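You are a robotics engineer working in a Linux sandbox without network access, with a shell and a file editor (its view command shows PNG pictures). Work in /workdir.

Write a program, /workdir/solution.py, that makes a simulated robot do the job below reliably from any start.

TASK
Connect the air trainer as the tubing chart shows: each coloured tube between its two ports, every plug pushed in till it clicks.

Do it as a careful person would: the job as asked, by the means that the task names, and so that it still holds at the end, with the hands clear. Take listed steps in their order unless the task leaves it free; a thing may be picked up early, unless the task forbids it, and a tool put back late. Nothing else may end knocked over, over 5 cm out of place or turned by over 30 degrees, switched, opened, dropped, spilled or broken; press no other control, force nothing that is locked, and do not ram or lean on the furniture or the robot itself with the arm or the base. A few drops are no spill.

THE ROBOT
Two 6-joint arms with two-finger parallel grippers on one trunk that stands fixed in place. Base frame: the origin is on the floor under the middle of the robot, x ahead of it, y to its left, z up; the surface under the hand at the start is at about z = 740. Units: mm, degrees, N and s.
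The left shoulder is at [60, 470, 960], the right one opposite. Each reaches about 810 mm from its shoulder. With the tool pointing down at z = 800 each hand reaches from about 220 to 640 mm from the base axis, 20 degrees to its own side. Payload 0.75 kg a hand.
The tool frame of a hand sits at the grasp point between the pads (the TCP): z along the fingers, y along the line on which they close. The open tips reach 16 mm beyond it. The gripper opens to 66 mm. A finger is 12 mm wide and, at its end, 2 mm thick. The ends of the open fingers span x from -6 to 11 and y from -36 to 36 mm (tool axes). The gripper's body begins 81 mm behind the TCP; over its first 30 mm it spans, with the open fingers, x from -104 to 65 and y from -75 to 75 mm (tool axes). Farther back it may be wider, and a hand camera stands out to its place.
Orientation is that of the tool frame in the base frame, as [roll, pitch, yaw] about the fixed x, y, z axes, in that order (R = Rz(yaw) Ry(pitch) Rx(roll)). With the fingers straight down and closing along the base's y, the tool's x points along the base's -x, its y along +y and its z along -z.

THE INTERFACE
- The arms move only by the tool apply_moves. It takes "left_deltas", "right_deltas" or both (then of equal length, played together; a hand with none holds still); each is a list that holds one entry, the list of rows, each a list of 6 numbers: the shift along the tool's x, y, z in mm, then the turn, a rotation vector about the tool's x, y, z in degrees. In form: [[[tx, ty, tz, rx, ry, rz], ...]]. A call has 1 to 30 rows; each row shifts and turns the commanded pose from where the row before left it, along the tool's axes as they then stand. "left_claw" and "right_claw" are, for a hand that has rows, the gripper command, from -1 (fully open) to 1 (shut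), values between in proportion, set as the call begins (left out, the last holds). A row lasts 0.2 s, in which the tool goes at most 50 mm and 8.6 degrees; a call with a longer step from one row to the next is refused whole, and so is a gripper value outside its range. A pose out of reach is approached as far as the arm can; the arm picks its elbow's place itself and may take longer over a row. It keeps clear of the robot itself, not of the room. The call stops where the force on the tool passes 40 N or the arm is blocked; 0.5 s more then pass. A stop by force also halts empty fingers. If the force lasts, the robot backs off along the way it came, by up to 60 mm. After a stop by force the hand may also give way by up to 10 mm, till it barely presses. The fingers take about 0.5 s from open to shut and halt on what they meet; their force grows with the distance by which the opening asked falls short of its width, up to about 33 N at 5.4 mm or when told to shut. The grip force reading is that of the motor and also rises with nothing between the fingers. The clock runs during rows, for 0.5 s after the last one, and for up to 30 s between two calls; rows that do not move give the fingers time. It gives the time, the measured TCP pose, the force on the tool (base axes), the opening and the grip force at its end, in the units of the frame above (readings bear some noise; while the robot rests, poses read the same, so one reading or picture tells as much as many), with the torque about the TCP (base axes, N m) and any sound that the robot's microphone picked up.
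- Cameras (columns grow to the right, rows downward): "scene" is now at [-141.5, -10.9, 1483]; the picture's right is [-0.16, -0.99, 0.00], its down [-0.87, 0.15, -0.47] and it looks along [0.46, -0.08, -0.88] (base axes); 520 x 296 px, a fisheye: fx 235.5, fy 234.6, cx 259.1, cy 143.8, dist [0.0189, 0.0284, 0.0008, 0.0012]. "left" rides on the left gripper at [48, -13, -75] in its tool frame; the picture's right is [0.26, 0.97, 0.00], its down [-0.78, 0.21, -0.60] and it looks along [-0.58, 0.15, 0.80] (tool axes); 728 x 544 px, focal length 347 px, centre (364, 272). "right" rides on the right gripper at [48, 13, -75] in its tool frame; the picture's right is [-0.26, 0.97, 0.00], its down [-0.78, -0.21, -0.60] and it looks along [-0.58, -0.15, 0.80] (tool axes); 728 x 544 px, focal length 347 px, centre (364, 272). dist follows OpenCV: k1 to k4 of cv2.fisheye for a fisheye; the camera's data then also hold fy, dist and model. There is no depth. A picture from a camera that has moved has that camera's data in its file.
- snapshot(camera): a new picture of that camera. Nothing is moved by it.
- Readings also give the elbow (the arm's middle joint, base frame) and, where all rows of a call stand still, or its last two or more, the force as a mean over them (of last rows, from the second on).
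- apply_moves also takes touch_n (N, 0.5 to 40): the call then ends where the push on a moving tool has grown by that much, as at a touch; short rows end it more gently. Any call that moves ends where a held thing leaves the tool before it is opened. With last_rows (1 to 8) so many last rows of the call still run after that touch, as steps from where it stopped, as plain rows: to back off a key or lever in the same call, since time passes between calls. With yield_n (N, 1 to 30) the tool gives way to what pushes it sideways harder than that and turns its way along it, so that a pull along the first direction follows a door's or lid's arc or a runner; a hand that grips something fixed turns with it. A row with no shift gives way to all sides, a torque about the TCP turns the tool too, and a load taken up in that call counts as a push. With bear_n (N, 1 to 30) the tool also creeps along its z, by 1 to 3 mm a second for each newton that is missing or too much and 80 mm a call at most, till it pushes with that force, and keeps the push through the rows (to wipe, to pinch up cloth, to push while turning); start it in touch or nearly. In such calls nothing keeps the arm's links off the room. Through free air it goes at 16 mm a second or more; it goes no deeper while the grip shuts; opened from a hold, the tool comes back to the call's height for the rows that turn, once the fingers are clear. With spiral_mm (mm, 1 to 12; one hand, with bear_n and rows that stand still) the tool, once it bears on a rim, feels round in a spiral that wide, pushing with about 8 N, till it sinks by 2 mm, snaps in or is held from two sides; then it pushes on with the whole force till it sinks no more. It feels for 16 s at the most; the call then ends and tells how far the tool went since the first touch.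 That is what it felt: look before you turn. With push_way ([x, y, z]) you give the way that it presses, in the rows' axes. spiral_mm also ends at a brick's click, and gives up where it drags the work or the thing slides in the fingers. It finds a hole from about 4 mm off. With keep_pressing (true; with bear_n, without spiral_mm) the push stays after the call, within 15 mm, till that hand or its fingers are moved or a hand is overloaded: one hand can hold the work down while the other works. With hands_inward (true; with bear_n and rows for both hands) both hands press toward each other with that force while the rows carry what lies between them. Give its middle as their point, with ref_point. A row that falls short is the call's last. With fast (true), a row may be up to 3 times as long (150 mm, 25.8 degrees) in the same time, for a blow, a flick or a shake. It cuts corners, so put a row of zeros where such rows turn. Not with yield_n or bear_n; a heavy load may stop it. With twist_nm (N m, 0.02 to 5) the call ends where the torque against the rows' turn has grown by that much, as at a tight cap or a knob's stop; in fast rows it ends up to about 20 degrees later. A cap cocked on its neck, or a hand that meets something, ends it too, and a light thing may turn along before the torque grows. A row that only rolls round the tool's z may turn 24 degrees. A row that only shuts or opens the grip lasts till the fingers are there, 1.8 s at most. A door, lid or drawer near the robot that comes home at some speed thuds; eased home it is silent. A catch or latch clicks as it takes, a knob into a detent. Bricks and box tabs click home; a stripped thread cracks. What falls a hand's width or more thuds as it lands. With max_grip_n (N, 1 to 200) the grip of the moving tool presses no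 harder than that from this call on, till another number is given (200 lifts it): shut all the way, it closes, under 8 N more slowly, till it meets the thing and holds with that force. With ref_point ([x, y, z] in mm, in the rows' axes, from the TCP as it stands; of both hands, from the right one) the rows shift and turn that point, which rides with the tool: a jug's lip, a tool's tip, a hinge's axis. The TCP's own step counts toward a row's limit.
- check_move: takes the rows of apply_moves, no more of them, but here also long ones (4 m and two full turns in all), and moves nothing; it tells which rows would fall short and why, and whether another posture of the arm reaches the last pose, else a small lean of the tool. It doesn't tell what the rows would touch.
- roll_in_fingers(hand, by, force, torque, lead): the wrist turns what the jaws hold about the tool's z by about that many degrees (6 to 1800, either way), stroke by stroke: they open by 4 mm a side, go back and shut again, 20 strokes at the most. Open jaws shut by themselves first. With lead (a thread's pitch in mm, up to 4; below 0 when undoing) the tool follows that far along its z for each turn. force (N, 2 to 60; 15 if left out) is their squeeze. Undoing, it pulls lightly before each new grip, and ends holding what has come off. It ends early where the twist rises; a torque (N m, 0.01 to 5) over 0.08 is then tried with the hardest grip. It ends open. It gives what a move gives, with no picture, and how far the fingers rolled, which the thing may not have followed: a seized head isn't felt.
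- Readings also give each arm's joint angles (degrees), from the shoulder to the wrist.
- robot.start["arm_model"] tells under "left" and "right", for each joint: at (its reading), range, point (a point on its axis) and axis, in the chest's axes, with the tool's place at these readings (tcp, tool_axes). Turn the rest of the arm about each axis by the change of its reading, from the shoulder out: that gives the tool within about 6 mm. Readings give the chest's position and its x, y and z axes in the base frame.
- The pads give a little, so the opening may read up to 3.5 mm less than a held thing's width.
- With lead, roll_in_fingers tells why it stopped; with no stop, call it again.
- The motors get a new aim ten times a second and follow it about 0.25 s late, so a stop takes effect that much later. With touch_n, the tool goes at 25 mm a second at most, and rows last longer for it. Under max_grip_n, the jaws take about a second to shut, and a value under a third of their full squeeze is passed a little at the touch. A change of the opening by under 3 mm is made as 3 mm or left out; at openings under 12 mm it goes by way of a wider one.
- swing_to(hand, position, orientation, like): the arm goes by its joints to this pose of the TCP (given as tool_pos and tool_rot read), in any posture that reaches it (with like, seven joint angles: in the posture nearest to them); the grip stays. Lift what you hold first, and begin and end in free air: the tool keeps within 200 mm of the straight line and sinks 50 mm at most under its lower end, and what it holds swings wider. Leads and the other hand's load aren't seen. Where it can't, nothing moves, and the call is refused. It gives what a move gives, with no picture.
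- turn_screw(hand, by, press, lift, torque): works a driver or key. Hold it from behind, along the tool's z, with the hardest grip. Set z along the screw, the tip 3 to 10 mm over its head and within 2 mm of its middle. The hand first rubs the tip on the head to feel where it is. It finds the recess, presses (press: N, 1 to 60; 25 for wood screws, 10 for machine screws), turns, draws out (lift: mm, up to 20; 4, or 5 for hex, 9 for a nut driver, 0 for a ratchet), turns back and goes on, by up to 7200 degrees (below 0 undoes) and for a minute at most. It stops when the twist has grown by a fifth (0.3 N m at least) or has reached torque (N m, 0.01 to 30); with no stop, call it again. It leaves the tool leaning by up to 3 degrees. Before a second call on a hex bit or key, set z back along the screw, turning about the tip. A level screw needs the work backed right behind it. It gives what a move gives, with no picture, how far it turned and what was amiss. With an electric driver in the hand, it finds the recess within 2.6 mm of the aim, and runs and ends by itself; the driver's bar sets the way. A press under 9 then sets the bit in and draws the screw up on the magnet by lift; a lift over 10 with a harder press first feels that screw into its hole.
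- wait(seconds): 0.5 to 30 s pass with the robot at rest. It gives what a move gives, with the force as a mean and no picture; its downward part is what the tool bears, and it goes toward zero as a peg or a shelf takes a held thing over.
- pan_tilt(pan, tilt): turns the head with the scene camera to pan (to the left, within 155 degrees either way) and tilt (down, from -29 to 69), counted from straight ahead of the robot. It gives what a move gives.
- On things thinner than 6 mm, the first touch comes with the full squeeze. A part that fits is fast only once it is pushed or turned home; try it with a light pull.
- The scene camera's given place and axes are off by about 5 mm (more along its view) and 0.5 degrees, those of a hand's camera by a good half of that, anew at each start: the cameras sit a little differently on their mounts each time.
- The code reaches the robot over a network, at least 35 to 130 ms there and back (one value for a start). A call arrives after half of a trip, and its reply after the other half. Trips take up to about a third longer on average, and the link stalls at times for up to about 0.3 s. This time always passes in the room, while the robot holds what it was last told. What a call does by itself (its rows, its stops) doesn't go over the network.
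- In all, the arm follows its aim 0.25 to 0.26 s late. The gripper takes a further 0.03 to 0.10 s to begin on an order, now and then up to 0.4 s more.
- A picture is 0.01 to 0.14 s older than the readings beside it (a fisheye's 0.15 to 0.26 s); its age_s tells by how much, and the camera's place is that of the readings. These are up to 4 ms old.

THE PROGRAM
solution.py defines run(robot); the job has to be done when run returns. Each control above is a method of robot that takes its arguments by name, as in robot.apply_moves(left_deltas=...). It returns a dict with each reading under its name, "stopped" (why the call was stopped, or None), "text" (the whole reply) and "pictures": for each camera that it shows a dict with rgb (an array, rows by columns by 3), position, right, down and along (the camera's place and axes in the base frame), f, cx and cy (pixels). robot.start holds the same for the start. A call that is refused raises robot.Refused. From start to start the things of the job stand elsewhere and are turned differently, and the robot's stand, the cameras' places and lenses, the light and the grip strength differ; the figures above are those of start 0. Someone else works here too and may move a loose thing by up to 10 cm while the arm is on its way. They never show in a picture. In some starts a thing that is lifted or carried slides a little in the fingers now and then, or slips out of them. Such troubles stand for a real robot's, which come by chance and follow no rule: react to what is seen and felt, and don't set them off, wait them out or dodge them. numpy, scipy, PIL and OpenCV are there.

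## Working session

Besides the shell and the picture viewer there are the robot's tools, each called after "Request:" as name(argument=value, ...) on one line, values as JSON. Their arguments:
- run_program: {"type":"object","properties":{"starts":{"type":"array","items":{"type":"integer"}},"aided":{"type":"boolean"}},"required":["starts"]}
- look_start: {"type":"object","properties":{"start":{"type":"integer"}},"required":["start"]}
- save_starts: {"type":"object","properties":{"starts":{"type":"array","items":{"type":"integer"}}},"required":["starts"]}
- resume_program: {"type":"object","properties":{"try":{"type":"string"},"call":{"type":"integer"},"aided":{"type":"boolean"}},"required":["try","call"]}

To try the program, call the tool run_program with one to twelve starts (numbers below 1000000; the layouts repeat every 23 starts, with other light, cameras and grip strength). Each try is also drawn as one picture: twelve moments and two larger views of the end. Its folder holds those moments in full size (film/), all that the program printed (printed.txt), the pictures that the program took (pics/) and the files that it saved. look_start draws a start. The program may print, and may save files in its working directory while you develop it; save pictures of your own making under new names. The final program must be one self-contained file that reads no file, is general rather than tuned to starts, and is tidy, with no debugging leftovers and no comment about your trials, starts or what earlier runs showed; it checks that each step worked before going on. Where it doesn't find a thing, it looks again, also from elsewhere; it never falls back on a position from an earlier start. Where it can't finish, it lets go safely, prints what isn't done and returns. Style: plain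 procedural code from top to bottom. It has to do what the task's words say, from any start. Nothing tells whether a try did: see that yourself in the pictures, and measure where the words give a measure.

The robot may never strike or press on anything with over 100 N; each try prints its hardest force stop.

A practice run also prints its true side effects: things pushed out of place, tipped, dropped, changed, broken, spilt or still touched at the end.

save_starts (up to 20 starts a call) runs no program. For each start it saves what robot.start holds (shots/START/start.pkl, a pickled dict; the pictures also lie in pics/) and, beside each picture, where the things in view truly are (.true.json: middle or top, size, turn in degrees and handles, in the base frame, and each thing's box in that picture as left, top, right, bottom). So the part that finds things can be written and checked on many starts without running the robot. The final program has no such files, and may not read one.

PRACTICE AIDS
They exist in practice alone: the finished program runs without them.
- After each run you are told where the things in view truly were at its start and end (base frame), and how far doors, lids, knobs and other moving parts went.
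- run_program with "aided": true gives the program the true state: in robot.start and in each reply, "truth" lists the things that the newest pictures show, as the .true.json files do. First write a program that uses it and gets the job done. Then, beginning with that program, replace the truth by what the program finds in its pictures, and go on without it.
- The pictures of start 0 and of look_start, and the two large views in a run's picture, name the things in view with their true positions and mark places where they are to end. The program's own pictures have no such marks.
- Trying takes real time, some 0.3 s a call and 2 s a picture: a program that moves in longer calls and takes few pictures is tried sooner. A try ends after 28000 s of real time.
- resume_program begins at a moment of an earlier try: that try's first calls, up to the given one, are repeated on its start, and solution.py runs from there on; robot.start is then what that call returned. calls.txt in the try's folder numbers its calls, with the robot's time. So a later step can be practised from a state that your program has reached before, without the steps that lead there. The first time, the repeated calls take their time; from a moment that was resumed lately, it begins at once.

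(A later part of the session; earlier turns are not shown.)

View /workdir/runs/050_start95/film.png

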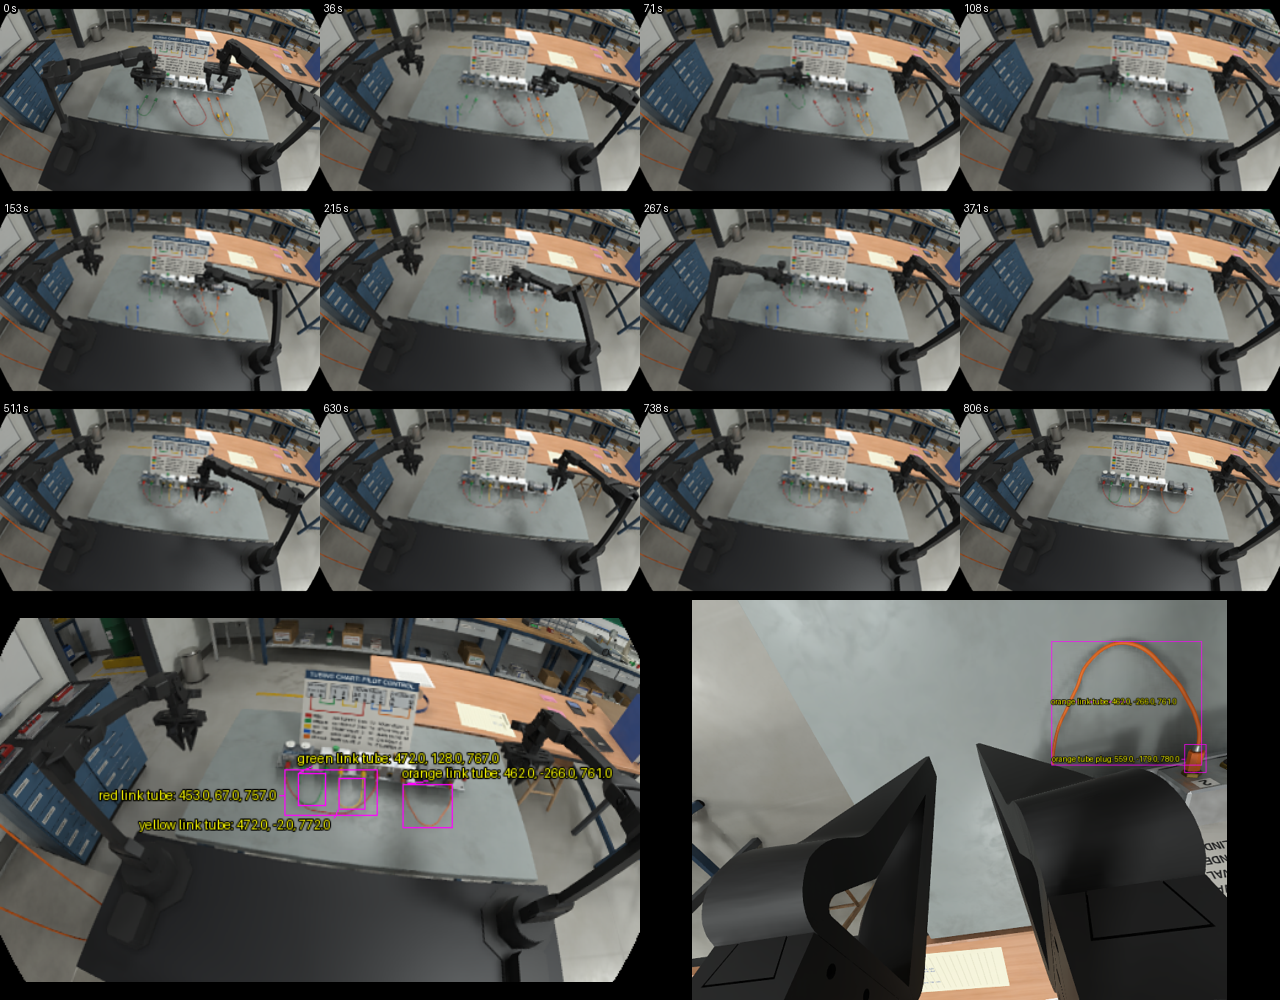

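```bash
cd /workdir; cat src/a_head.py src/c_move.py src/f_plan.py
```

```text
"""Connect the air trainer as its tubing chart shows.

Each arm's errors are measured from the rings of the ports, and the chart is read. The plugs are found by their
colour and outline, and each is carried to its port, lined up by sight and pushed in till it clicks.
Units are mm, degrees and N. A pose is a pair (position, rotation matrix) in the base frame.
"""
import itertools

import cv2
import numpy as np
from scipy import ndimage

HANDS = ("left", "right")
JOINTS = [0, 1, 3, 4, 5, 6]
HAND_LENGTH = 200.0
UPPER_ARM_BEND = 11.24
TRUNK_FRONT = 176.0
NEAREST_LAID = 225.0

# The trainer: its ports in a row from left to right, and how far left of its button each lies.
PORTS = ("AIR SUPPLY 6 bar", "AIR SUPPLY 3 bar", "START VALVE 1", "START VALVE 2", "MAIN VALVE 14",
         "MAIN VALVE 1", "MAIN VALVE 4", "MAIN VALVE 2", "CYLINDER A", "CYLINDER B")
PORT_Y = np.array([159.0, 104.9, 24.8, -26.2, -104.2, -150.2, -196.1, -242.1, -310.0, -415.7])
PORT_HEIGHT = 40.0
RING_RADIUS = 3.75
TABLE_Z = 740.0

# The tubes, in the order in which they are taken.
COLOURS = ("green", "orange", "red", "yellow", "blue")

# A plug: its x runs from the middle of the eight-sided body towards the nipple.
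PLUG_RADIUS = 7.5
BODY_END = 13.0
NIPPLE_END = 27.5
FERRULE_END = -21.5
SEATED = 14.7
SHORT_OF_HOME = SEATED - 1.2
PLUGS_APART = 12.0
PICKING_WIDTH = 26.0
TUBE_RADIUS = 3.0
TUBE_LENGTH = {"red": 430.0, "green": 270.0, "yellow": 270.0, "blue": 270.0, "orange": 270.0}
LONGEST_LIFTED = 300.0
TILTS = (13, 21, 28)
AWKWARD = 18.0
HUES = {"red": (-14, 2, 11), "orange": (12, 22, 35), "yellow": (36, 46, 62),
        "green": (115, 138, 160), "blue": (205, 218, 235)}

# From where the chart is looked at: how far aside and from how far. The camera sees past the fingers along SIGHT.
CHART_VIEWS = ((0, 370), (70, 320), (-70, 320), (0, 300), (140, 370), (-140, 370), (0, 440))
SIGHT = np.array([-0.22, 0.0, 1.0])

# From where a tube is looked at: how far behind its plug, how far aside and from what height.
TRACING_VIEWS = ((75, 0, 310), (100, 0, 380), (75, 70, 330), (75, -70, 330))

# What may be wrong: the trainer's place and turn, then for each arm the zeros of its joints and the
# shifts and turns of its base and its camera. SLACK is what is left over in a single picture.
TRAINER_DOUBT = [150.0, 250.0, 2.0, 2.0]
ARM_DOUBT = [1.5, 1.2, 1.8, 3.5, 2.5, 2.0, 3.0, 3.0, 3.0, 0.4, 0.4, 0.4, 0.6, 0.6, 0.8, 0.25, 0.25, 0.25]
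DOUBT = np.array(TRAINER_DOUBT + 2 * ARM_DOUBT)
SLACK = np.array([0.35, 0.35, 0.45, 0.08, 0.08, 0.08])
ERRORS_OF = {"left": slice(4, 22), "right": slice(22, 40)}

# How far each joint's aim must lead it before it slides.
FRICTION = np.array([0.31, 0.75, 0.48, 0.13, 0.14, 0.26])

# The joints' stiffness in N mm for a degree, and the most by which an aim may lead the first joint.
STIFFNESS = np.array([1260.0, 3500.0, 3500.0, 800.0, 1050.0, 190.0])
LONGEST_LEAD = 6.0

DEGREE = np.pi / 180
UP = np.array([0.0, 0.0, 1.0])


# ---------------------------------------------------------------- moving

def take_readings(job, reply):
    job["clicks"] += any(sound in str(reply.get("heard")) for sound in ("snap", "click"))
    for hand in HANDS:
        arm = job[hand]
        rough = np.array(reply[hand + "_joint angles"], float)[JOINTS]
        arm["angles"] = solve_joints(arm, read_tool(reply, hand), rough)
        arm["opening"] = reply[hand + "_grip_width"]
        arm["force"] = np.array(reply[hand + "_force"], float)


def tool_pose(job, hand):
    return true_tool(job, hand, job[hand]["angles"])


def rows_between(arm, start, end, stride):
    """The rows that take the joints' aims evenly from start to end, each about a stride long at most."""
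    count = int(np.abs(end - start).max() / 9) + 1
    while True:
        poses = [chain(arm, angles)[0] for angles in np.linspace(start, end, count + 1)]
        steps = [compose(invert(pose), following) for pose, following in zip(poses, poses[1:])]
        rows = np.array([np.r_[shift, turn_vector(rotation)] for shift, rotation in steps])
        excess = (np.linalg.norm(rows.reshape(-1, 2, 3), axis=2) / [stride, 8.0]).max()
        if excess <= 1:
            return rows.tolist()
        count = int(count * excess) + 1


def send_aims(job, hand, aims, stride=40.0, opening=None):
    """Command the joints through these aims. Tells whether they got through."""
    arm = job[hand]
    rows = []
    for aim in aims:
        rows += rows_between(arm, arm["aim"], aim, stride)
        arm["aim"] = aim
    claw = {} if opening is None else {hand + "_claw": float(np.clip(1 - opening / 33, -1, 1))}
    for first in range(0, len(rows), 30):
        reply = job["robot"].apply_moves(**{hand + "_deltas": [rows[first:first + 30]]}, **claw)
        take_readings(job, reply)
        if reply["stopped"]:
            arm["aim"], arm["drift"] = arm["angles"], np.zeros(6)
            return False
        if "out of reach" in reply["text"]:
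            arm["aim"] = arm["angles"] + arm["drift"]
            return False
    return True


def move(job, hand, *poses, stride=40.0, opening=None, free=True):
    """Take the tool through these true poses, with each joint's aim leading it by its friction.

    What a move through free air misses by is learnt for the next ones. Tells if it got through."""
    arm = job[hand]
    angles = arm["angles"]
    lead, aims = arm["aim"] - angles - arm["drift"], []
    for pose in poses:
        last, angles = angles, joints_for(job, hand, pose)
        sliding = np.clip(np.abs(angles - last) / 0.12, 0, 1)
        lead = sliding * np.sign(angles - last) * FRICTION + (1 - sliding) * np.clip(lead, -0.8 * FRICTION, 0.8 * FRICTION)
        aims.append(angles + lead + arm["drift"])
    if not send_aims(job, hand, aims, stride, opening):
        return False
    if free:
        arm["drift"] = np.clip(arm["drift"] + 0.35 * sliding * np.clip(angles - arm["angles"], -1, 1), -1.8, 1.8)
    return True


def set_fingers(job, hand, opening):
    send_aims(job, hand, [job[hand]["aim"]], opening=opening)


def side_of(hand):
    return 1 if hand == "left" else -1


def rise(job, hand, height):
    """Go straight up to this height over the table, leaning towards the shoulder if the arm is too short."""
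    position, rotation = tool_pose(job, hand)
    for lean in (0.0, 0.02, 0.05, 0.1):
        pose = np.r_[(position + lean * (job[hand]["shoulder"] - position))[:2], table_height(job) + height], rotation
        if pose[0][2] > position[2] + 10 and posture(job, hand, pose) is not None:
            move(job, hand, pose, stride=25.0)
            return


def park(job, hand):
    """Take a hand up and out of the other one's way."""
    if not job[hand]["parked"]:
        rise(job, hand, 130.0)
        move(job, hand, (np.array([400.0, 450.0 * side_of(hand), 1000.0]), tool_turn(0, -5)))
        job[hand]["parked"] = True


def travel(job, hand, *poses, opening=None):
    """Take an empty hand to these poses over everything that is on the table."""
    park(job, HANDS[hand == "left"])
    job[hand]["parked"] = False
    for height in (110.0, 170.0):
        if np.linalg.norm(difference(poses[0], tool_pose(job, hand))[[0, 1, 5]]) > 25:
            rise(job, hand, height)
        if move(job, hand, *poses, opening=opening):
            return
    raise RuntimeError(f"the {hand} hand was stopped on its way")


# ---------------------------------------------------------------- choosing what to do

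def grip_for(tilt):
    """Where a plug taken off the table at this tilt lies in the tool's frame."""
    depth = 15.5 - (6.2 - 5.5 * abs(np.sin(tilt * DEGREE))) / np.cos(tilt * DEGREE)
    return np.array([2.5, 0.0, depth]), tool_turn(0, tilt).T


def tilt_of(grip):
    return np.arcsin(grip[1][2, 0]) / DEGREE


def level(plug):
    return plug[0], turn(0, 0, heading_of(plug))


def hand_points():
    """Points on the surface of the half-open fingers and the gripper's body."""
    fingers = [(x, y * (14 + 0.6 * back), 15.5 - back) for back in range(0, 97, 12) for y in (-1, -0.5, 0.5, 1)
               for x in (-1.9 - 0.35 * back, 8 + 0.28 * back)]
    around = np.arange(0, 360, 30) * DEGREE
    return np.array(fingers + [(85 * np.cos(a) - 20, 75 * np.sin(a), z) for a in around for z in (-81, -111)])


HAND_POINTS = hand_points()


def trunk_gap(job, hand, tool):
    """How far a hand at this true pose stays off the trunk, also by the readings that the robot goes by."""
    gap = place(tool, HAND_POINTS)[:, 0].min() - TRUNK_FRONT
    angles = posture(job, hand, tool) if 0 < gap < 30 else None
    if angles is None:
        return gap
    read = chain(job[hand], angles - job["errors"][ERRORS_OF[hand]][:6])[0]
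    return min(gap, place(read, HAND_POINTS)[:, 0].min() - TRUNK_FRONT)


def pose_cost(job, hand, tool):
    """The strain of a tool pose; infinite where the hand would touch the robot's trunk or the trainer."""
    cost = strain(job, hand, tool)
    if cost == np.inf or trunk_gap(job, hand, tool) < 0:
        return np.inf
    x, y, z = place(compose(invert(trainer_pose(job["errors"])), tool), HAND_POINTS).T
    inside = (x > -6) & (z < -28) | (x > -2) & (z < 12) | (x > 6) & (z < 40) | (x > 18) & (z < 70)
    return np.inf if np.any(inside & (y > -540) & (y < 215)) else cost


def meets_plug(job, tool):
    """Whether a hand that comes down to this pose would meet a plug that stands in its port."""
    x, y, z = place(compose(invert(trainer_pose(job["errors"])), tool), HAND_POINTS).T
    low = y[(x > SEATED - NIPPLE_END + FERRULE_END - 4) & (z < PLUG_RADIUS + 5)]
    return np.any(np.abs(low[:, None] - PORT_Y[list(job["filled"])]) < PLUG_RADIUS + 6)


def holding_cost(job, hand, plug, grip):
    tool = compose(plug, invert(grip))
    return pose_cost(job, hand, tool) + 0.3 * strain(job, hand, shifted(tool, z=60))


def taking_cost(job, hand, plug, grip):
    return np.inf if meets_plug(job, compose(plug, invert(grip))) else holding_cost(job, hand, plug, grip)


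def pinching_cost(job, hand, tool):
    return np.inf if meets_plug(job, tool) else pose_cost(job, hand, tool)


def wrist_turn(job, hand, first, last):
    """How far the tool turns about the vertical as the joints take it from one pose to another."""
    spins = []
    for tool in (first, last):
        x, y, _ = tool[0] - HAND_LENGTH * tool[1][:, 2] - job[hand]["shoulder"]
        swing = np.arctan2(y, x) / DEGREE
        spins.append(swing + wrap(heading_of(tool) + 180 - swing))
    return spins[1] - spins[0]


def unwound(job, heading, port):
    """A tube end's heading, counted so that turning it back to zero leaves no loop in the tube."""
    return wrap(heading - 60 * side_of_port(job, port)) + 60 * side_of_port(job, port)


def best_roll(job, hand, port, grip):
    """The cost of pushing a plug held like this into a port, and the best roll about its axis for that."""
    tilt = tilt_of(grip)
    if not -3 < tilt < 44:
        return np.inf, 0
    costs = [(holding_cost(job, hand, at_port(job, port, 14, roll), grip)
              + 0.3 * strain(job, hand, compose(at_port(job, port, -50, roll), invert(grip))) + (roll / 14) ** 2, roll)
             for roll in (0, 10, -10, 20, -20)]
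    cost, roll = min(costs)
    return cost + ((tilt - 21) / 8) ** 2, roll


def known_covered(job, plug):
    return any(np.linalg.norm((plug[0] - spot)[:2]) < 7 for spot in job["covered"])


def direct_ways(job, plug, port):
    """The ways, each as (cost, hand, tilt), to take a plug from the table straight to its port."""
    ways = []
    for hand, tilt in itertools.product(HANDS, TILTS):
        grip = grip_for(tilt)
        cost = taking_cost(job, hand, plug, grip) + best_roll(job, hand, port, grip)[0]
        turned = wrist_turn(job, hand, *(compose(pose, invert(grip)) for pose in (plug, at_port(job, port, 0, 0))))
        if cost < np.inf and abs(turned + unwound(job, heading_of(plug), port)) < 120:
            ways.append((cost + 3 * job["failures"].count((port, hand, tilt)), hand, tilt))
    return ways


def pair_up(job, colour, plugs):
    """Each loose plug with its port. The one that leads as the tube goes to its ports comes first."""
    ports, points = open_ports(job, colour), port_points(job["errors"])
    if len(plugs) < len(ports):
        ports = [ports[int(plugs[0][0][1] > points[ports, 1].mean()) - 1]]
    pairs = list(zip(sorted(plugs, key=lambda plug: -plug[0][1]), ports))
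    return pairs if sum(points[port, 1] - plug[0][1] for plug, port in pairs) > 0 else pairs[::-1]


def lies_badly(job, colour, pairs):
    """Whether a short tube had better be laid out afresh before its first plug is taken."""
    if len(pairs) < 2 or TUBE_LENGTH[colour] > LONGEST_LIFTED:
        return False
    stretch = np.linalg.norm(port_points(job["errors"])[pairs[0][1]] - pairs[1][0][0])
    return stretch > TUBE_LENGTH[colour] + 20 or not all(direct_ways(job, *pair) for pair in pairs)


# ---------------------------------------------------------------- choosing how to shift a tube

FINGERTIPS = np.vstack([finger_corners(10, side)[:4] for side in (1, -1)])
LEANS = sorted(itertools.product(range(-40, 41, 10), range(-30, 31, 10)), key=lambda lean: np.hypot(*lean))


def pinch_pose(job, hand, point, heading, height):
    """The cost and the easiest pose of a hand that pinches a tube of this heading so high over a point."""
    best = np.inf, None
    for tilt, roll in LEANS:
        cost = (tilt / 20) ** 2 + (roll / (10 if height < 5 else 20)) ** 2
        if cost < best[0]:
            rotation = tool_turn(heading, tilt, roll)
            tips = FINGERTIPS @ rotation.T
            tool = np.r_[point[:2] - tips.mean(axis=0)[:2], table_height(job) + height - tips[:, 2].min()], rotation
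            best = min(best, (cost + pinching_cost(job, hand, tool), tool), key=lambda each: each[0])
    return best


def place_cost(job, colour, view, path, step):
    """How much speaks against pinching a traced tube at this step: trainer, trunk, other tubes, failed tries."""
    point, failures = path[step][0], job["failures"].count((colour, step // 5))
    if point[0] > trainer_pose(job["errors"])[0][0] - 45 or failures > 1:
        return np.inf
    hidden = colour_share(view, colour, point[None, None]).item() < 0.4
    cramped = max(0.0, TRUNK_FRONT + 30 - point[0])
    return 60 * clutter(view, colour, point, 12, 12) + 10 * hidden + 0.7 * cramped + 4 * failures


def pinches_at(job, path, step, cost):
    """The ways to pinch a traced tube at this step, for each hand and way round of its fingers."""
    pinches = []
    for hand, flip in itertools.product(HANDS, (0, 180)) if cost < np.inf else ():
        heading = heading_of(path[step]) + flip
        ease, tool = pinch_pose(job, hand, path[step][0], heading, 0)
        if tool is not None:
            pinches.append({"cost": cost + ease, "hand": hand, "flip": flip, "heading": heading, "tool": tool,
                            "step": step, "stretch": path[step - 4:step + 5]})
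    return pinches


def lifting_pinches(job, colour, view, path, port, last_crossing):
    """The best places to lift a tube that was traced from a loose plug.

    A short loose tube is taken by its middle, so that it hangs as a U; otherwise a tube is taken near the plug,
    and past the last step where it goes under another tube, through which it would else be threaded."""
    length = TUBE_LENGTH[colour]
    liftable = length <= LONGEST_LIFTED and len(open_ports(job, colour)) == 2
    pinches = []
    for step in range(10, len(path) - 4, 2):
        along, heading = 4.0 * step, heading_of(path[step])
        whole = liftable and abs(along - length / 2) < 30
        if whole:
            cost, hang, turned = abs(along - length / 2) / 8, max(along, length - along), wrap(180 - 2 * heading) / 2
        else:
            cost, hang = 12 * liftable + abs(along - 65) / 15 if along < 130 else np.inf, along
            turned = 45 * side_of_port(job, port) - unwound(job, heading + 180, port)
            cost += AWKWARD * (step < last_crossing)
        pinches += [dict(pinch, whole=whole, turned=turned, hang=hang + NIPPLE_END - FERRULE_END)
                    for pinch in pinches_at(job, path, step, cost + place_cost(job, colour, view, path, step))]
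    pinches.sort(key=lambda pinch: -pinch["cost"])
    return list({(pinch["hand"], pinch["flip"], pinch["whole"]): pinch for pinch in pinches}.values())


def laying_points(job, pinch, landing, port):
    """Where the fingertips go, each as (x, y, height), to set a hanging plug on a landing and draw it flat."""
    way = 0.0 if pinch["whole"] else 45 * side_of_port(job, port) * DEGREE
    run = 0.92 * pinch["hang"] if pinch["whole"] else pinch["hang"] + 8
    first = np.r_[landing[:2], pinch["hang"] - 10]
    last = np.array([landing[0] - run * np.cos(way), landing[1] - run * np.sin(way), 10.0])
    return np.vstack([first + 55 * UP, np.linspace(first, last, 5)])


def landings(job, colour, pinch, port):
    """The places, each with its cost, on which a pinched tube's plug can be set down on the way to its port."""
    ports, front = port_points(job["errors"]), trainer_pose(job["errors"])[0][0]
    target = ports[ports_of(job, colour) if pinch["whole"] else [port], 1].mean()
    fixed = [place(plug, [FERRULE_END, 0, 0]) - table_height(job) * UP for plug in seated_plugs(job, colour)]
    slack = TUBE_LENGTH[colour] - 4 * pinch["step"] - 25
    places = []
    for back, aside in itertools.product((85, 70, 125, 165), sorted(range(-400, 401, 20), key=abs)):
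        landing = np.array([front - back, target + aside, table_height(job)])
        cost = abs(aside) / 25 + abs(back - 85) / 20
        points = laying_points(job, pinch, landing, port)[[0, -1]]
        if cost > min([each[0] for each in places], default=np.inf) + 6 or points[1, 0] < NEAREST_LAID or any(
                np.linalg.norm(points - end, axis=1).max() > slack for end in fixed):
            continue
        for point in points:
            ease, tool = pinch_pose(job, pinch["hand"], point, pinch["heading"] + pinch["turned"], point[2])
            cost += 0.3 * ease
        if cost < np.inf and abs(wrist_turn(job, pinch["hand"], pinch["tool"], tool) - pinch["turned"]) < 120:
            places.append((cost, landing))
    return sorted(places, key=lambda each: each[0])
```

```bash
cd /workdir; cat src/g_act.py
```

```text
# ---------------------------------------------------------------- taking, carrying and letting go

def reach_down(job, hand, tool):
    """Lower the open fingers to this pose, with care on the last stretch, and shut them."""
    move(job, hand, shifted(tool, z=30), shifted(tool, z=18), stride=15.0)
    for height in (7, 1, 0, 0):
        move(job, hand, shifted(tool, z=height), stride=10.0, free=height > 1)
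        miss = difference(tool_pose(job, hand), tool)
        if height < 2 and miss[2] < 1.0 and np.linalg.norm(miss[:2]) < 2.5:
            break
    set_fingers(job, hand, 0)
    print('   shut', job[hand]["opening"], 'miss', miss)  # DEBUG


def haul(job, hand, poses):
    """Carry what is in the fingers through these poses, and back again if it snags. Tells whether it got there."""
    arm, passed = job[hand], [tool_pose(job, hand)]
    for pose in poses:
        through = move(job, hand, pose, stride=20.0)
        if arm["opening"] < 1.0:
            print('   LOST')  # DEBUG
            return False
        lag, force = np.linalg.norm(tool_pose(job, hand)[0] - pose[0]), np.linalg.norm(arm["force"])
        (lag > 7 or force > 10) and print('   haul', pose[0], 'lag %.1f' % lag, arm["force"])  # DEBUG
        if not through or force > (10 if lag > 8 else 16):
            print('   SNAG')  # DEBUG
            move(job, hand, *passed[::-1], stride=20.0, free=False)
            return False
        passed.append(pose)
    return True


def let_go(job, hand):
    """Open the fingers a little and draw them away."""
    set_fingers(job, hand, max(job[hand]["opening"], 7) + 11)
    job[hand]["load"] = None
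    tool = tool_pose(job, hand)
    back = -tool[1][:, 2] * [1, 1, 0]
    move(job, hand, shifted(tool, *(15 * UP + 15 * back)), shifted(tool, *(45 * UP + 25 * back)), stride=15.0)


def lay_down(job, hand, tool):
    move(job, hand, shifted(tool, z=2), stride=12.0, free=False)
    let_go(job, hand)


def set_aside(job, hand):
    """Lay down whatever is in the fingers near where it is, clear of the ports."""
    colour, job[hand]["load"] = job[hand]["load"], None
    tool = tool_pose(job, hand)
    if job[hand]["opening"] > 1.0:
        tool = shifted(tool, x=min(0.0, trainer_pose(job["errors"])[0][0] - 85 - tool[0][0]))
        low = shifted(tool, z=table_height(job) + 5 - place(tool, FINGERTIPS)[:, 2].min())
        move(job, hand, tool, shifted(low, z=10), stride=15.0, free=False)
        move(job, hand, low, stride=8.0, free=False)
    let_go(job, hand)
    job["hints"][colour].insert(0, tool[0])


# ---------------------------------------------------------------- shifting a tube

def tracings(job, colour, plug, height, length):
    """Look at a plug's tube from one place after another, and give each view with the tube as traced in it."""
    for back, aside, distance in TRACING_VIEWS:
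        view = overlook(job, place(plug, [-back, aside, 0]), distance)
        if view is not None:
            show(job, view, colour, 'trace')  # DEBUG
            yield view, trace_tube(job, view, colour, plug, height, length)


def plan_shift(job, colour, plug, port, dearest):
    """Look at a tube and at where it should go. Returns the pinch and the landing, or None."""
    plans, last_crossing = [], 0
    for view, path in tracings(job, colour, plug, TUBE_RADIUS, 184):
        last_crossing = max([last_crossing, *crossings(view, colour, path)])
        for pinch in lifting_pinches(job, colour, view, path, port, last_crossing):
            places = landings(job, colour, pinch, port) if pinch["cost"] < dearest else None
            plans += [(pinch, places)] if places else []
        print('   traced', len(path), 'plans', len(plans), 'crossing', last_crossing)  # DEBUG
        if any(pinch["cost"] < 12 for pinch, _ in plans):
            break
    if not plans:
        return None
    pinch, places = min(plans, key=lambda plan: plan[0]["cost"] + plan[1][0][0])
    view = overlook(job, places[0][1] - [30, 0, 0], 300.0)
    if view is not None:
        places = [(cost + 60 * clutter(view, colour, landing - [30, 0, 0], 30, 55 if pinch["whole"] else 25), landing)
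                  for cost, landing in places]
    return pinch, min(places, key=lambda each: each[0])[1]


def pinch_tube(job, colour, pinch):
    """Look at the chosen place on a tube from both sides, and pinch it. Tells whether it is held."""
    hand, tool = pinch["hand"], pinch["tool"]
    aside = 20 * pinch["stretch"][0][1][:, 1]
    above = shifted(tool, x=max(0.0, abs(aside[0]) + 8 - trunk_gap(job, hand, tool)), z=75)
    job["failures"].append((colour, pinch["step"] // 5))
    travel(job, hand, shifted(above, *(25 * UP + aside)), shifted(above, *aside), opening=18)
    views = [look(job, hand)]
    show(job, views[-1], colour, 'pinch')  # DEBUG
    move(job, hand, shifted(above, *-aside), stride=20.0)
    views.append(look(job, hand))
    show(job, views[-1], colour, 'pinch')  # DEBUG
    found = locate_stretch(job, views, colour, pinch["stretch"])
    print('   aside', found)  # DEBUG
    if found is None:
        return False
    shift, height = found
    tool = shifted(tool, *shift[:2], height - 7 if height > 12 else 0.0)
    if pinching_cost(job, hand, tool) == np.inf:
        return False
    move(job, hand, shifted(tool, z=45), stride=20.0)
    reach_down(job, hand, tool)
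    if 1.0 < job[hand]["opening"] < 6.5:
        job[hand]["load"] = colour
        return True
    let_go(job, hand)
    return False


def fingertips(job, hand):
    """Where a hand's fingertips are, as (x, y, height over the table)."""
    return place(tool_pose(job, hand), FINGERTIPS).mean(axis=0) - table_height(job) * UP


def pinching_poses(job, pinch, way):
    """The poses that take a pinch along a way of (fingertips' place, share of its turn), as far as in reach."""
    poses = [pinch_pose(job, pinch["hand"], point, pinch["heading"] + share * pinch["turned"], point[2])[1]
             for point, share in way]
    return [pose for pose in poses if pose is not None]


def shift_tube(job, colour, plug, port, dearest=np.inf):
    """Lift a tube till its plug hangs free, and lay it out with the plug pointing at the trainer.

    It goes as near to the port as the hand reaches. Tells whether there was a way to try that."""
    plan = plan_shift(job, colour, plug, port, dearest)
    if plan is None:
        return False
    job["tries"][colour].append("shifted")
    pinch, landing = plan
    hand = pinch["hand"]
    print('   shift', hand, 'whole' if pinch["whole"] else 'near', 4 * pinch["step"], pinch["stretch"][4][0], round(pinch["heading"]), round(pinch["turned"]), 'cost %.1f' % pinch["cost"], 'to', landing)  # DEBUG
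    if not pinch_tube(job, colour, pinch):
        print('   FAILED pinch')  # DEBUG
        return True
    top, *laying = laying_points(job, pinch, landing, port)
    low = fingertips(job, hand) + 33 * UP
    high = low if seated_plugs(job, colour) else np.array([max(low[0], 290.0), low[1], max(low[2], top[2])])
    shares = np.linspace(0, 1, 2 + int(np.linalg.norm(top - high) / 80 + abs(pinch["turned"]) / 60))
    way = [(point, 0.0) for point in np.linspace(low, high, 1 + int((high[2] - low[2]) / 55), endpoint=False)]
    way += [(high + share * (top - high), share) for share in shares]
    job["plugs"][colour] = []
    if haul(job, hand, pinching_poses(job, pinch, way)):
        move(job, hand, *pinching_poses(job, pinch, [(point, 1.0) for point in laying]), stride=12.0, free=False)
        job["hints"][colour].insert(0, landing - [40, 0, 0])
        job["failures"].pop()
    else:
        print('   FAILED shift')  # DEBUG
        job["hints"][colour].insert(0, fingertips(job, hand))
    let_go(job, hand)
    return True


def drags_at(job, path, step, cost, goal):
    """The ways to pinch a traced tube at this step and drag that place low over the table to a goal."""
    goal = np.array([max(goal[0], NEAREST_LAID), goal[1], 15.0])
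    drags = [dict(pinch, goal=goal, turned=0.0) for pinch in pinches_at(job, path, step, cost)]
    for drag in drags:
        drag["cost"] += pinch_pose(job, drag["hand"], goal, drag["heading"], goal[2])[0]
    return [drag for drag in drags if drag["cost"] < np.inf]


def drag_tube(job, colour, drags):
    """Do the easiest of these drags. Tells whether there was one to try."""
    if not drags:
        return False
    drag = min(drags, key=lambda each: each["cost"])
    hand = drag["hand"]
    job["tries"][colour].append("dragged")
    print('   draw', hand, 4 * drag["step"], drag["stretch"][4][0], round(drag["heading"]), 'cost %.1f' % drag["cost"], 'to', drag["goal"])  # DEBUG
    if pinch_tube(job, colour, drag):
        start = fingertips(job, hand) + 12 * UP
        points = np.linspace(start, drag["goal"], 2 + int(np.linalg.norm(drag["goal"] - start) / 20))
        if haul(job, hand, pinching_poses(job, drag, [(point, 0.0) for point in points])):
            job["failures"].pop()
        job["hints"][colour].insert(0, fingertips(job, hand) + [40, 0, 0])
        let_go(job, hand)
    return True


def draw_clear(job, colour, plug):
    """Pinch a tube close behind its plug and draw the plug backwards from under what hangs over it."""
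    for view, path in tracings(job, colour, plug, TUBE_RADIUS, 80):
        drags = []
        for step in range(4, len(path) - 4, 2):
            cost = place_cost(job, colour, view, path, step) + step / 3
            drags += drags_at(job, path, step, cost, place(path[step], [45, 0, 0]) - [20, 0, 0])
        if drag_tube(job, colour, [drag for drag in drags if drag["cost"] < AWKWARD]):
            return True
    return False


def draw_out(job, colour):
    """Follow a tube from its seated end as far as it lies open, pinch it there and draw it away from the trainer.

    That brings out a loose plug that is hidden or cornered."""
    drags = []
    for plug in seated_plugs(job, colour):
        for view, path in tracings(job, colour, plug, PORT_HEIGHT / 2, TUBE_LENGTH[colour] - 40):
            crossed = crossings(view, colour, path)
            for step in range(24, len(path) - 4, 3):
                cost = place_cost(job, colour, view, path, step) + 25 * np.sum(crossed <= step) - step / 2
                drags += drags_at(job, path, step, cost, place(plug, [FERRULE_END + 40 - 4 * step, 0, 0]))
    return drag_tube(job, colour, drags)


# ---------------------------------------------------------------- handling a plug

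def holds_plug(job, hand):
    return 12.0 < job[hand]["opening"] < 16.8


def measure_grip(job, hand, colour, view, grip):
    """Where the plug lies in the fingers, which may have let it slide. None if it isn't seen there."""
    tool = true_tool(job, hand, view["angles"])
    best = 0.0, None
    for pitch, along in ((0, 0), (0, 6), (0, -6), (20, 0), (-20, 0), (40, 0), (-40, 0), (0, -12)):
        plug = compose(compose(tool, grip), (np.array([along, 0.0, 0.0]), turn(0, pitch, 0)))
        plug, match, _ = fit_plug(job, view, colour, plug, (5, 0.5, 4, 3, 10, 1.5), (14, 10, 6, 4, 3, 3), held=True)
        best = max(best, (match, compose(invert(tool), plug)), key=lambda each: each[0])
        if match > 0.8:
            break
    return best[1] if best[0] > 0.6 else None


def side_step(job, view, colour, plug):
    """How far to one side of a plug the open fingers must stand to come down between it and its neighbours."""
    others = [place(invert(plug), other[0]) for each in COLOURS if open_ports(job, each)
              for other, _ in find_plugs(job, view, each)]
    steps = [(aside - np.sign(aside) * PICKING_WIDTH) / 2 for along, aside, _ in others
             if abs(along) < 20 and PLUGS_APART < abs(aside) < PICKING_WIDTH]
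    strips = [[(x, side * y, 0) for x in range(-8, 9, 2) for y in range(9, 17)] for side in (1, -1)]
    left, right = other_tubes(view, colour, place(plug, strips)).mean(axis=1)
    return sum(steps) if steps else np.clip(15 * (right - left), -4.5, 4.5)


def sight_plug(job, hand, colour, plug, grip):
    """Bring the open fingers over a plug and look at it from there. Returns its pose and the view, or None."""
    for _ in range(3):
        tool = compose(plug, invert(grip))
        if taking_cost(job, hand, plug, grip) == np.inf:
            return None
        travel(job, hand, shifted(tool, z=90), shifted(tool, z=48), opening=PICKING_WIDTH)
        view = look(job, hand)
        show(job, view, colour, 'pick')  # DEBUG
        seen = [each for each, _ in find_plugs(job, view, colour)]
        fitted, match, _ = fit_plug(job, view, colour, plug, (6, 6, 3, 5, 6, 10), (12, 8, 6, 4, 3, 3))
        seen += [fitted] if match > 0.6 else []
        if not seen:
            return None
        found = level(min(seen, key=lambda each: np.linalg.norm(each[0] - plug[0])))
        change, plug = difference(found, plug), found
        print('   pick', hand, plug[0], round(heading_of(plug)), 'change', change, 'match %.2f' % match)  # DEBUG
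        if np.linalg.norm(change[:2]) < 8 and abs(change[5]) < 10:
            break
        if np.linalg.norm(change[:2]) > 25 or abs(change[5]) > 30:
            return None
    if (cover(view, colour, plug) > 0.05 or under_own_tube(view, colour, plug)) and not known_covered(job, plug):
        print('   COVERED')  # DEBUG
        job["covered"].append(plug[0])
        return None
    return plug, view


def pick_up(job, hand, colour, plug, grip, deeper=0.0):
    """Take a plug off the table, drawing its nipple back from under whatever may lie on it.

    One that comes up with another tube is laid down again. One that sits too near the fingertips to bear the push
    is taken once more, so much deeper. Returns where it lies in the fingers, or None if it isn't held."""
    sighted = sight_plug(job, hand, colour, plug, grip)
    if sighted is None:
        return None
    plug, view = sighted
    height = table_height(job) + np.clip(plug[0][2] - table_height(job) - 1.5, PLUG_RADIUS, 16) - deeper
    aside = side_step(job, view, colour, plug) * plug[1][:2, 1]
    np.linalg.norm(aside) > 1 and print('   SIDESTEP', aside)  # DEBUG
    tool = shifted(compose(plug, invert(grip)), *aside, height - plug[0][2])
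    reach_down(job, hand, tool)
    if not holds_plug(job, hand):
        let_go(job, hand)
        return None
    job[hand]["load"] = colour
    back = shifted(tool, *(-24 * plug[1][:, 0]))
    tool = back if pose_cost(job, hand, back) < np.inf else tool
    move(job, hand, shifted(tool, z=5), shifted(tool, z=25), stride=12.0)
    view = look(job, hand)
    held = measure_grip(job, hand, colour, view, grip) if holds_plug(job, hand) else None
    show(job, view, colour, 'held')  # DEBUG
    if held is None:
        lay_down(job, hand, tool)
        return None
    print('   grip', difference(compose(invert(grip), held), (np.zeros(3), np.eye(3))))  # DEBUG
    laid, shallow = level(compose(tool, held)), -compose(invert(grip), held)[0][2]
    if cover(view, colour, compose(tool_pose(job, hand), held)) > 0.2 and not known_covered(job, plug):
        print('   CAUGHT')  # DEBUG
        lay_down(job, hand, tool)
        job["covered"].append(laid[0])
        return None
    if shallow < 2.0 or deeper:
        return held
    lay_down(job, hand, tool)
    print('   RETAKE')  # DEBUG
    return pick_up(job, hand, colour, laid, grip, min(shallow, 3.0))


def carry(job, hand, goal, grip):
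    """Carry the held plug low over the table to a pose."""
    start, height = compose(tool_pose(job, hand), grip), table_height(job) + 62
    first, last = (joints_for(job, hand, compose((np.r_[pose[0][:2], height], pose[1]), invert(grip)))
                   for pose in (start, goal))
    poses = []
    for share in np.linspace(0, 1, 2 + int(np.linalg.norm(goal[0] - start[0]) / 50 + np.abs(last - first).max() / 40)):
        rotation = compose(true_tool(job, hand, first + share * (last - first)), grip)[1]
        poses.append(compose((np.r_[(start[0] + share * (goal[0] - start[0]))[:2], height], rotation), invert(grip)))
    return haul(job, hand, [pose for pose in poses if strain(job, hand, pose) < np.inf])


def tip_offset(job, hand, port, grip):
    """How deep the held plug's tip is in a port, and how far it is off the port's axis."""
    tip = place(compose(tool_pose(job, hand), grip), [NIPPLE_END, 0, 0])
    return (tip - port_points(job["errors"])[port]) @ trainer_pose(job["errors"])[1]


def pushing_aim(job, hand, plug, grip, force):
    """The joints' aim at which the soft arm, held up at this plug pose, puts this force on the plug's tip."""
    arm = job[hand]
    angles = joints_for(job, hand, compose(plug, invert(grip)))
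    tool, axes, points = chain(arm, angles)
    give = twists(axes, points, place(compose(tool, grip), [NIPPLE_END, 0, 0]))[:3].T / DEGREE / STIFFNESS[:, None]
    lead = give @ trainer_pose(job["errors"])[1] @ force
    lead += give[:, 1] * (np.clip(lead[0], -LONGEST_LEAD, LONGEST_LEAD) - lead[0]) / give[0, 1]
    return angles + lead + arm["drift"]


def sight_port(job, hand, colour, port, grip, roll):
    """Look at the held plug and its port together. Returns the grip as it is now, or None if it won't do."""
    for depth in (-38, -24):
        move(job, hand, compose(shifted(at_port(job, port, depth, roll), z=-4), invert(grip)), stride=12.0)
        view = look(job, hand)
        seen = measure_grip(job, hand, colour, view, grip) if holds_plug(job, hand) else None
        show(job, view, colour, 'line')  # DEBUG
        if seen is None or best_roll(job, hand, port, seen)[0] == np.inf:
            return None
        print('   line', depth, port in view["rings"], 'grip change', difference(compose(invert(grip), seen), (np.zeros(3), np.eye(3))), 'tip', tip_offset(job, hand, port, seen))  # DEBUG
        grip = seen
    return grip


def find_mouth(job, hand, port, grip, roll):
    """Set the plug's tip on the port and work it into the bore with light pushes to all sides."""
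    for depth in (-14, -9, -5, -2.5, 2.5):
        if not move(job, hand, compose(at_port(job, port, depth, roll), invert(grip)), stride=8.0, free=depth < 0):
            return False
        depth > -3 and print('   near', depth, tip_offset(job, hand, port, grip), job[hand]["force"])  # DEBUG
    for size in (2.0, 3.0, 4.0, 5.0, None):
        depth, *aside = tip_offset(job, hand, port, grip)
        if depth > 2.8 or np.hypot(*aside) > 4 or size is None:
            return depth > 2.8 and np.hypot(*aside) < 3
        inward = -np.array(aside) * (2.5 if depth < 1 else 1.0) / max(0.7, np.hypot(*aside))
        forces = [(push, *(inward + size * np.array(way))) for way in ((0, 1), (1, 0), (0, -1), (-1, 0))
                  for push in (7.0, 7.0, 2.5)] + [(6.0, 0.0, 0.0)] * 2
        plug = at_port(job, port, depth + 1, roll)
        if not send_aims(job, hand, [pushing_aim(job, hand, plug, grip, force) for force in forces]):
            return False
        print('   seek', size, tip_offset(job, hand, port, grip), job[hand]["force"])  # DEBUG


def push_home(job, hand, port, grip, roll):
    """Push straight along the port's axis, harder by steps and rocking a little if it binds, till it clicks."""
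    arm, clicks = job[hand], job["clicks"]
    rocking = [(0, 0)] + [(size * pitch, size * yaw) for size in (1.5, 3.0, 4.5)
                          for pitch, yaw in ((1, 0), (-1, 0), (0, 0.6), (0, -0.6))]
    force, trim, lean, stalls = 6.0, np.zeros(6), np.zeros(2), 0
    depth, *aside = tip_offset(job, hand, port, grip)
    mouth = shifted(at_port(job, port, NIPPLE_END, 0), 0.0, *aside)
    for _ in range(30):
        force = min(force + 4, 22.0 if depth > 6 else 11.0)
        rock = np.clip(lean + rocking[stalls], -5, 5)
        plug = compose(mouth, (np.zeros(3), turn(0, *rock)))
        plug = compose(plug, (np.array([depth + 1.5 - NIPPLE_END, 0.0, 0.0]), turn(roll, 0, 0)))
        stopped = not send_aims(job, hand, [pushing_aim(job, hand, plug, grip, (force, 0, 0)) + trim] * 2, 10.0)
        offset = tip_offset(job, hand, port, grip)
        print('   push', force, rock, offset, arm["force"], difference(compose(tool_pose(job, hand), grip), plug)[3:], job["clicks"] - clicks)  # DEBUG
        if stopped or job["clicks"] > clicks or not holds_plug(job, hand) or offset[0] > 22 or np.hypot(*offset[1:]) > 5:
            break
        reached = joints_for(job, hand, compose(shifted(plug, offset[0] - depth - 1.5), invert(grip)))
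        trim = np.clip(trim + 0.4 * (reached - arm["angles"]), -1, 1)
        if offset[0] > depth + 0.6:
            lean, stalls = rock, 0
        elif force >= (18 if depth > 6 else 11):
            stalls += 1
        if stalls == len(rocking):
            break
        depth = offset[0]
    send_aims(job, hand, [arm["angles"] + arm["drift"]], stride=20.0)
    return job["clicks"] > clicks and offset[0] > 11


def draw_back(job, hand, port, grip, roll):
    """Pull a plug that hasn't clicked straight out of its port again."""
    for force in (0, 3, 5, 7, 9, 12, 15, 18):
        depth = tip_offset(job, hand, port, grip)[0]
        if depth > 2.2:
            send_aims(job, hand, [pushing_aim(job, hand, at_port(job, port, depth - 4, roll), grip, (-force, 0, 0))], 10.0)
            print('   back', force, tip_offset(job, hand, port, grip), job[hand]["force"])  # DEBUG
    move(job, hand, compose(at_port(job, port, -25, roll), invert(grip)), stride=8.0, free=False)


def plug_in(job, hand, colour, port, grip, roll):
    """Line the held plug up with its port and push it home. Tells whether it clicked."""
    for _ in range(4):
        grip = sight_port(job, hand, colour, port, grip, roll)
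        if grip is None:
            break
        if find_mouth(job, hand, port, grip, roll) and push_home(job, hand, port, grip, roll):
            return True
        draw_back(job, hand, port, grip, roll)
    return False
```

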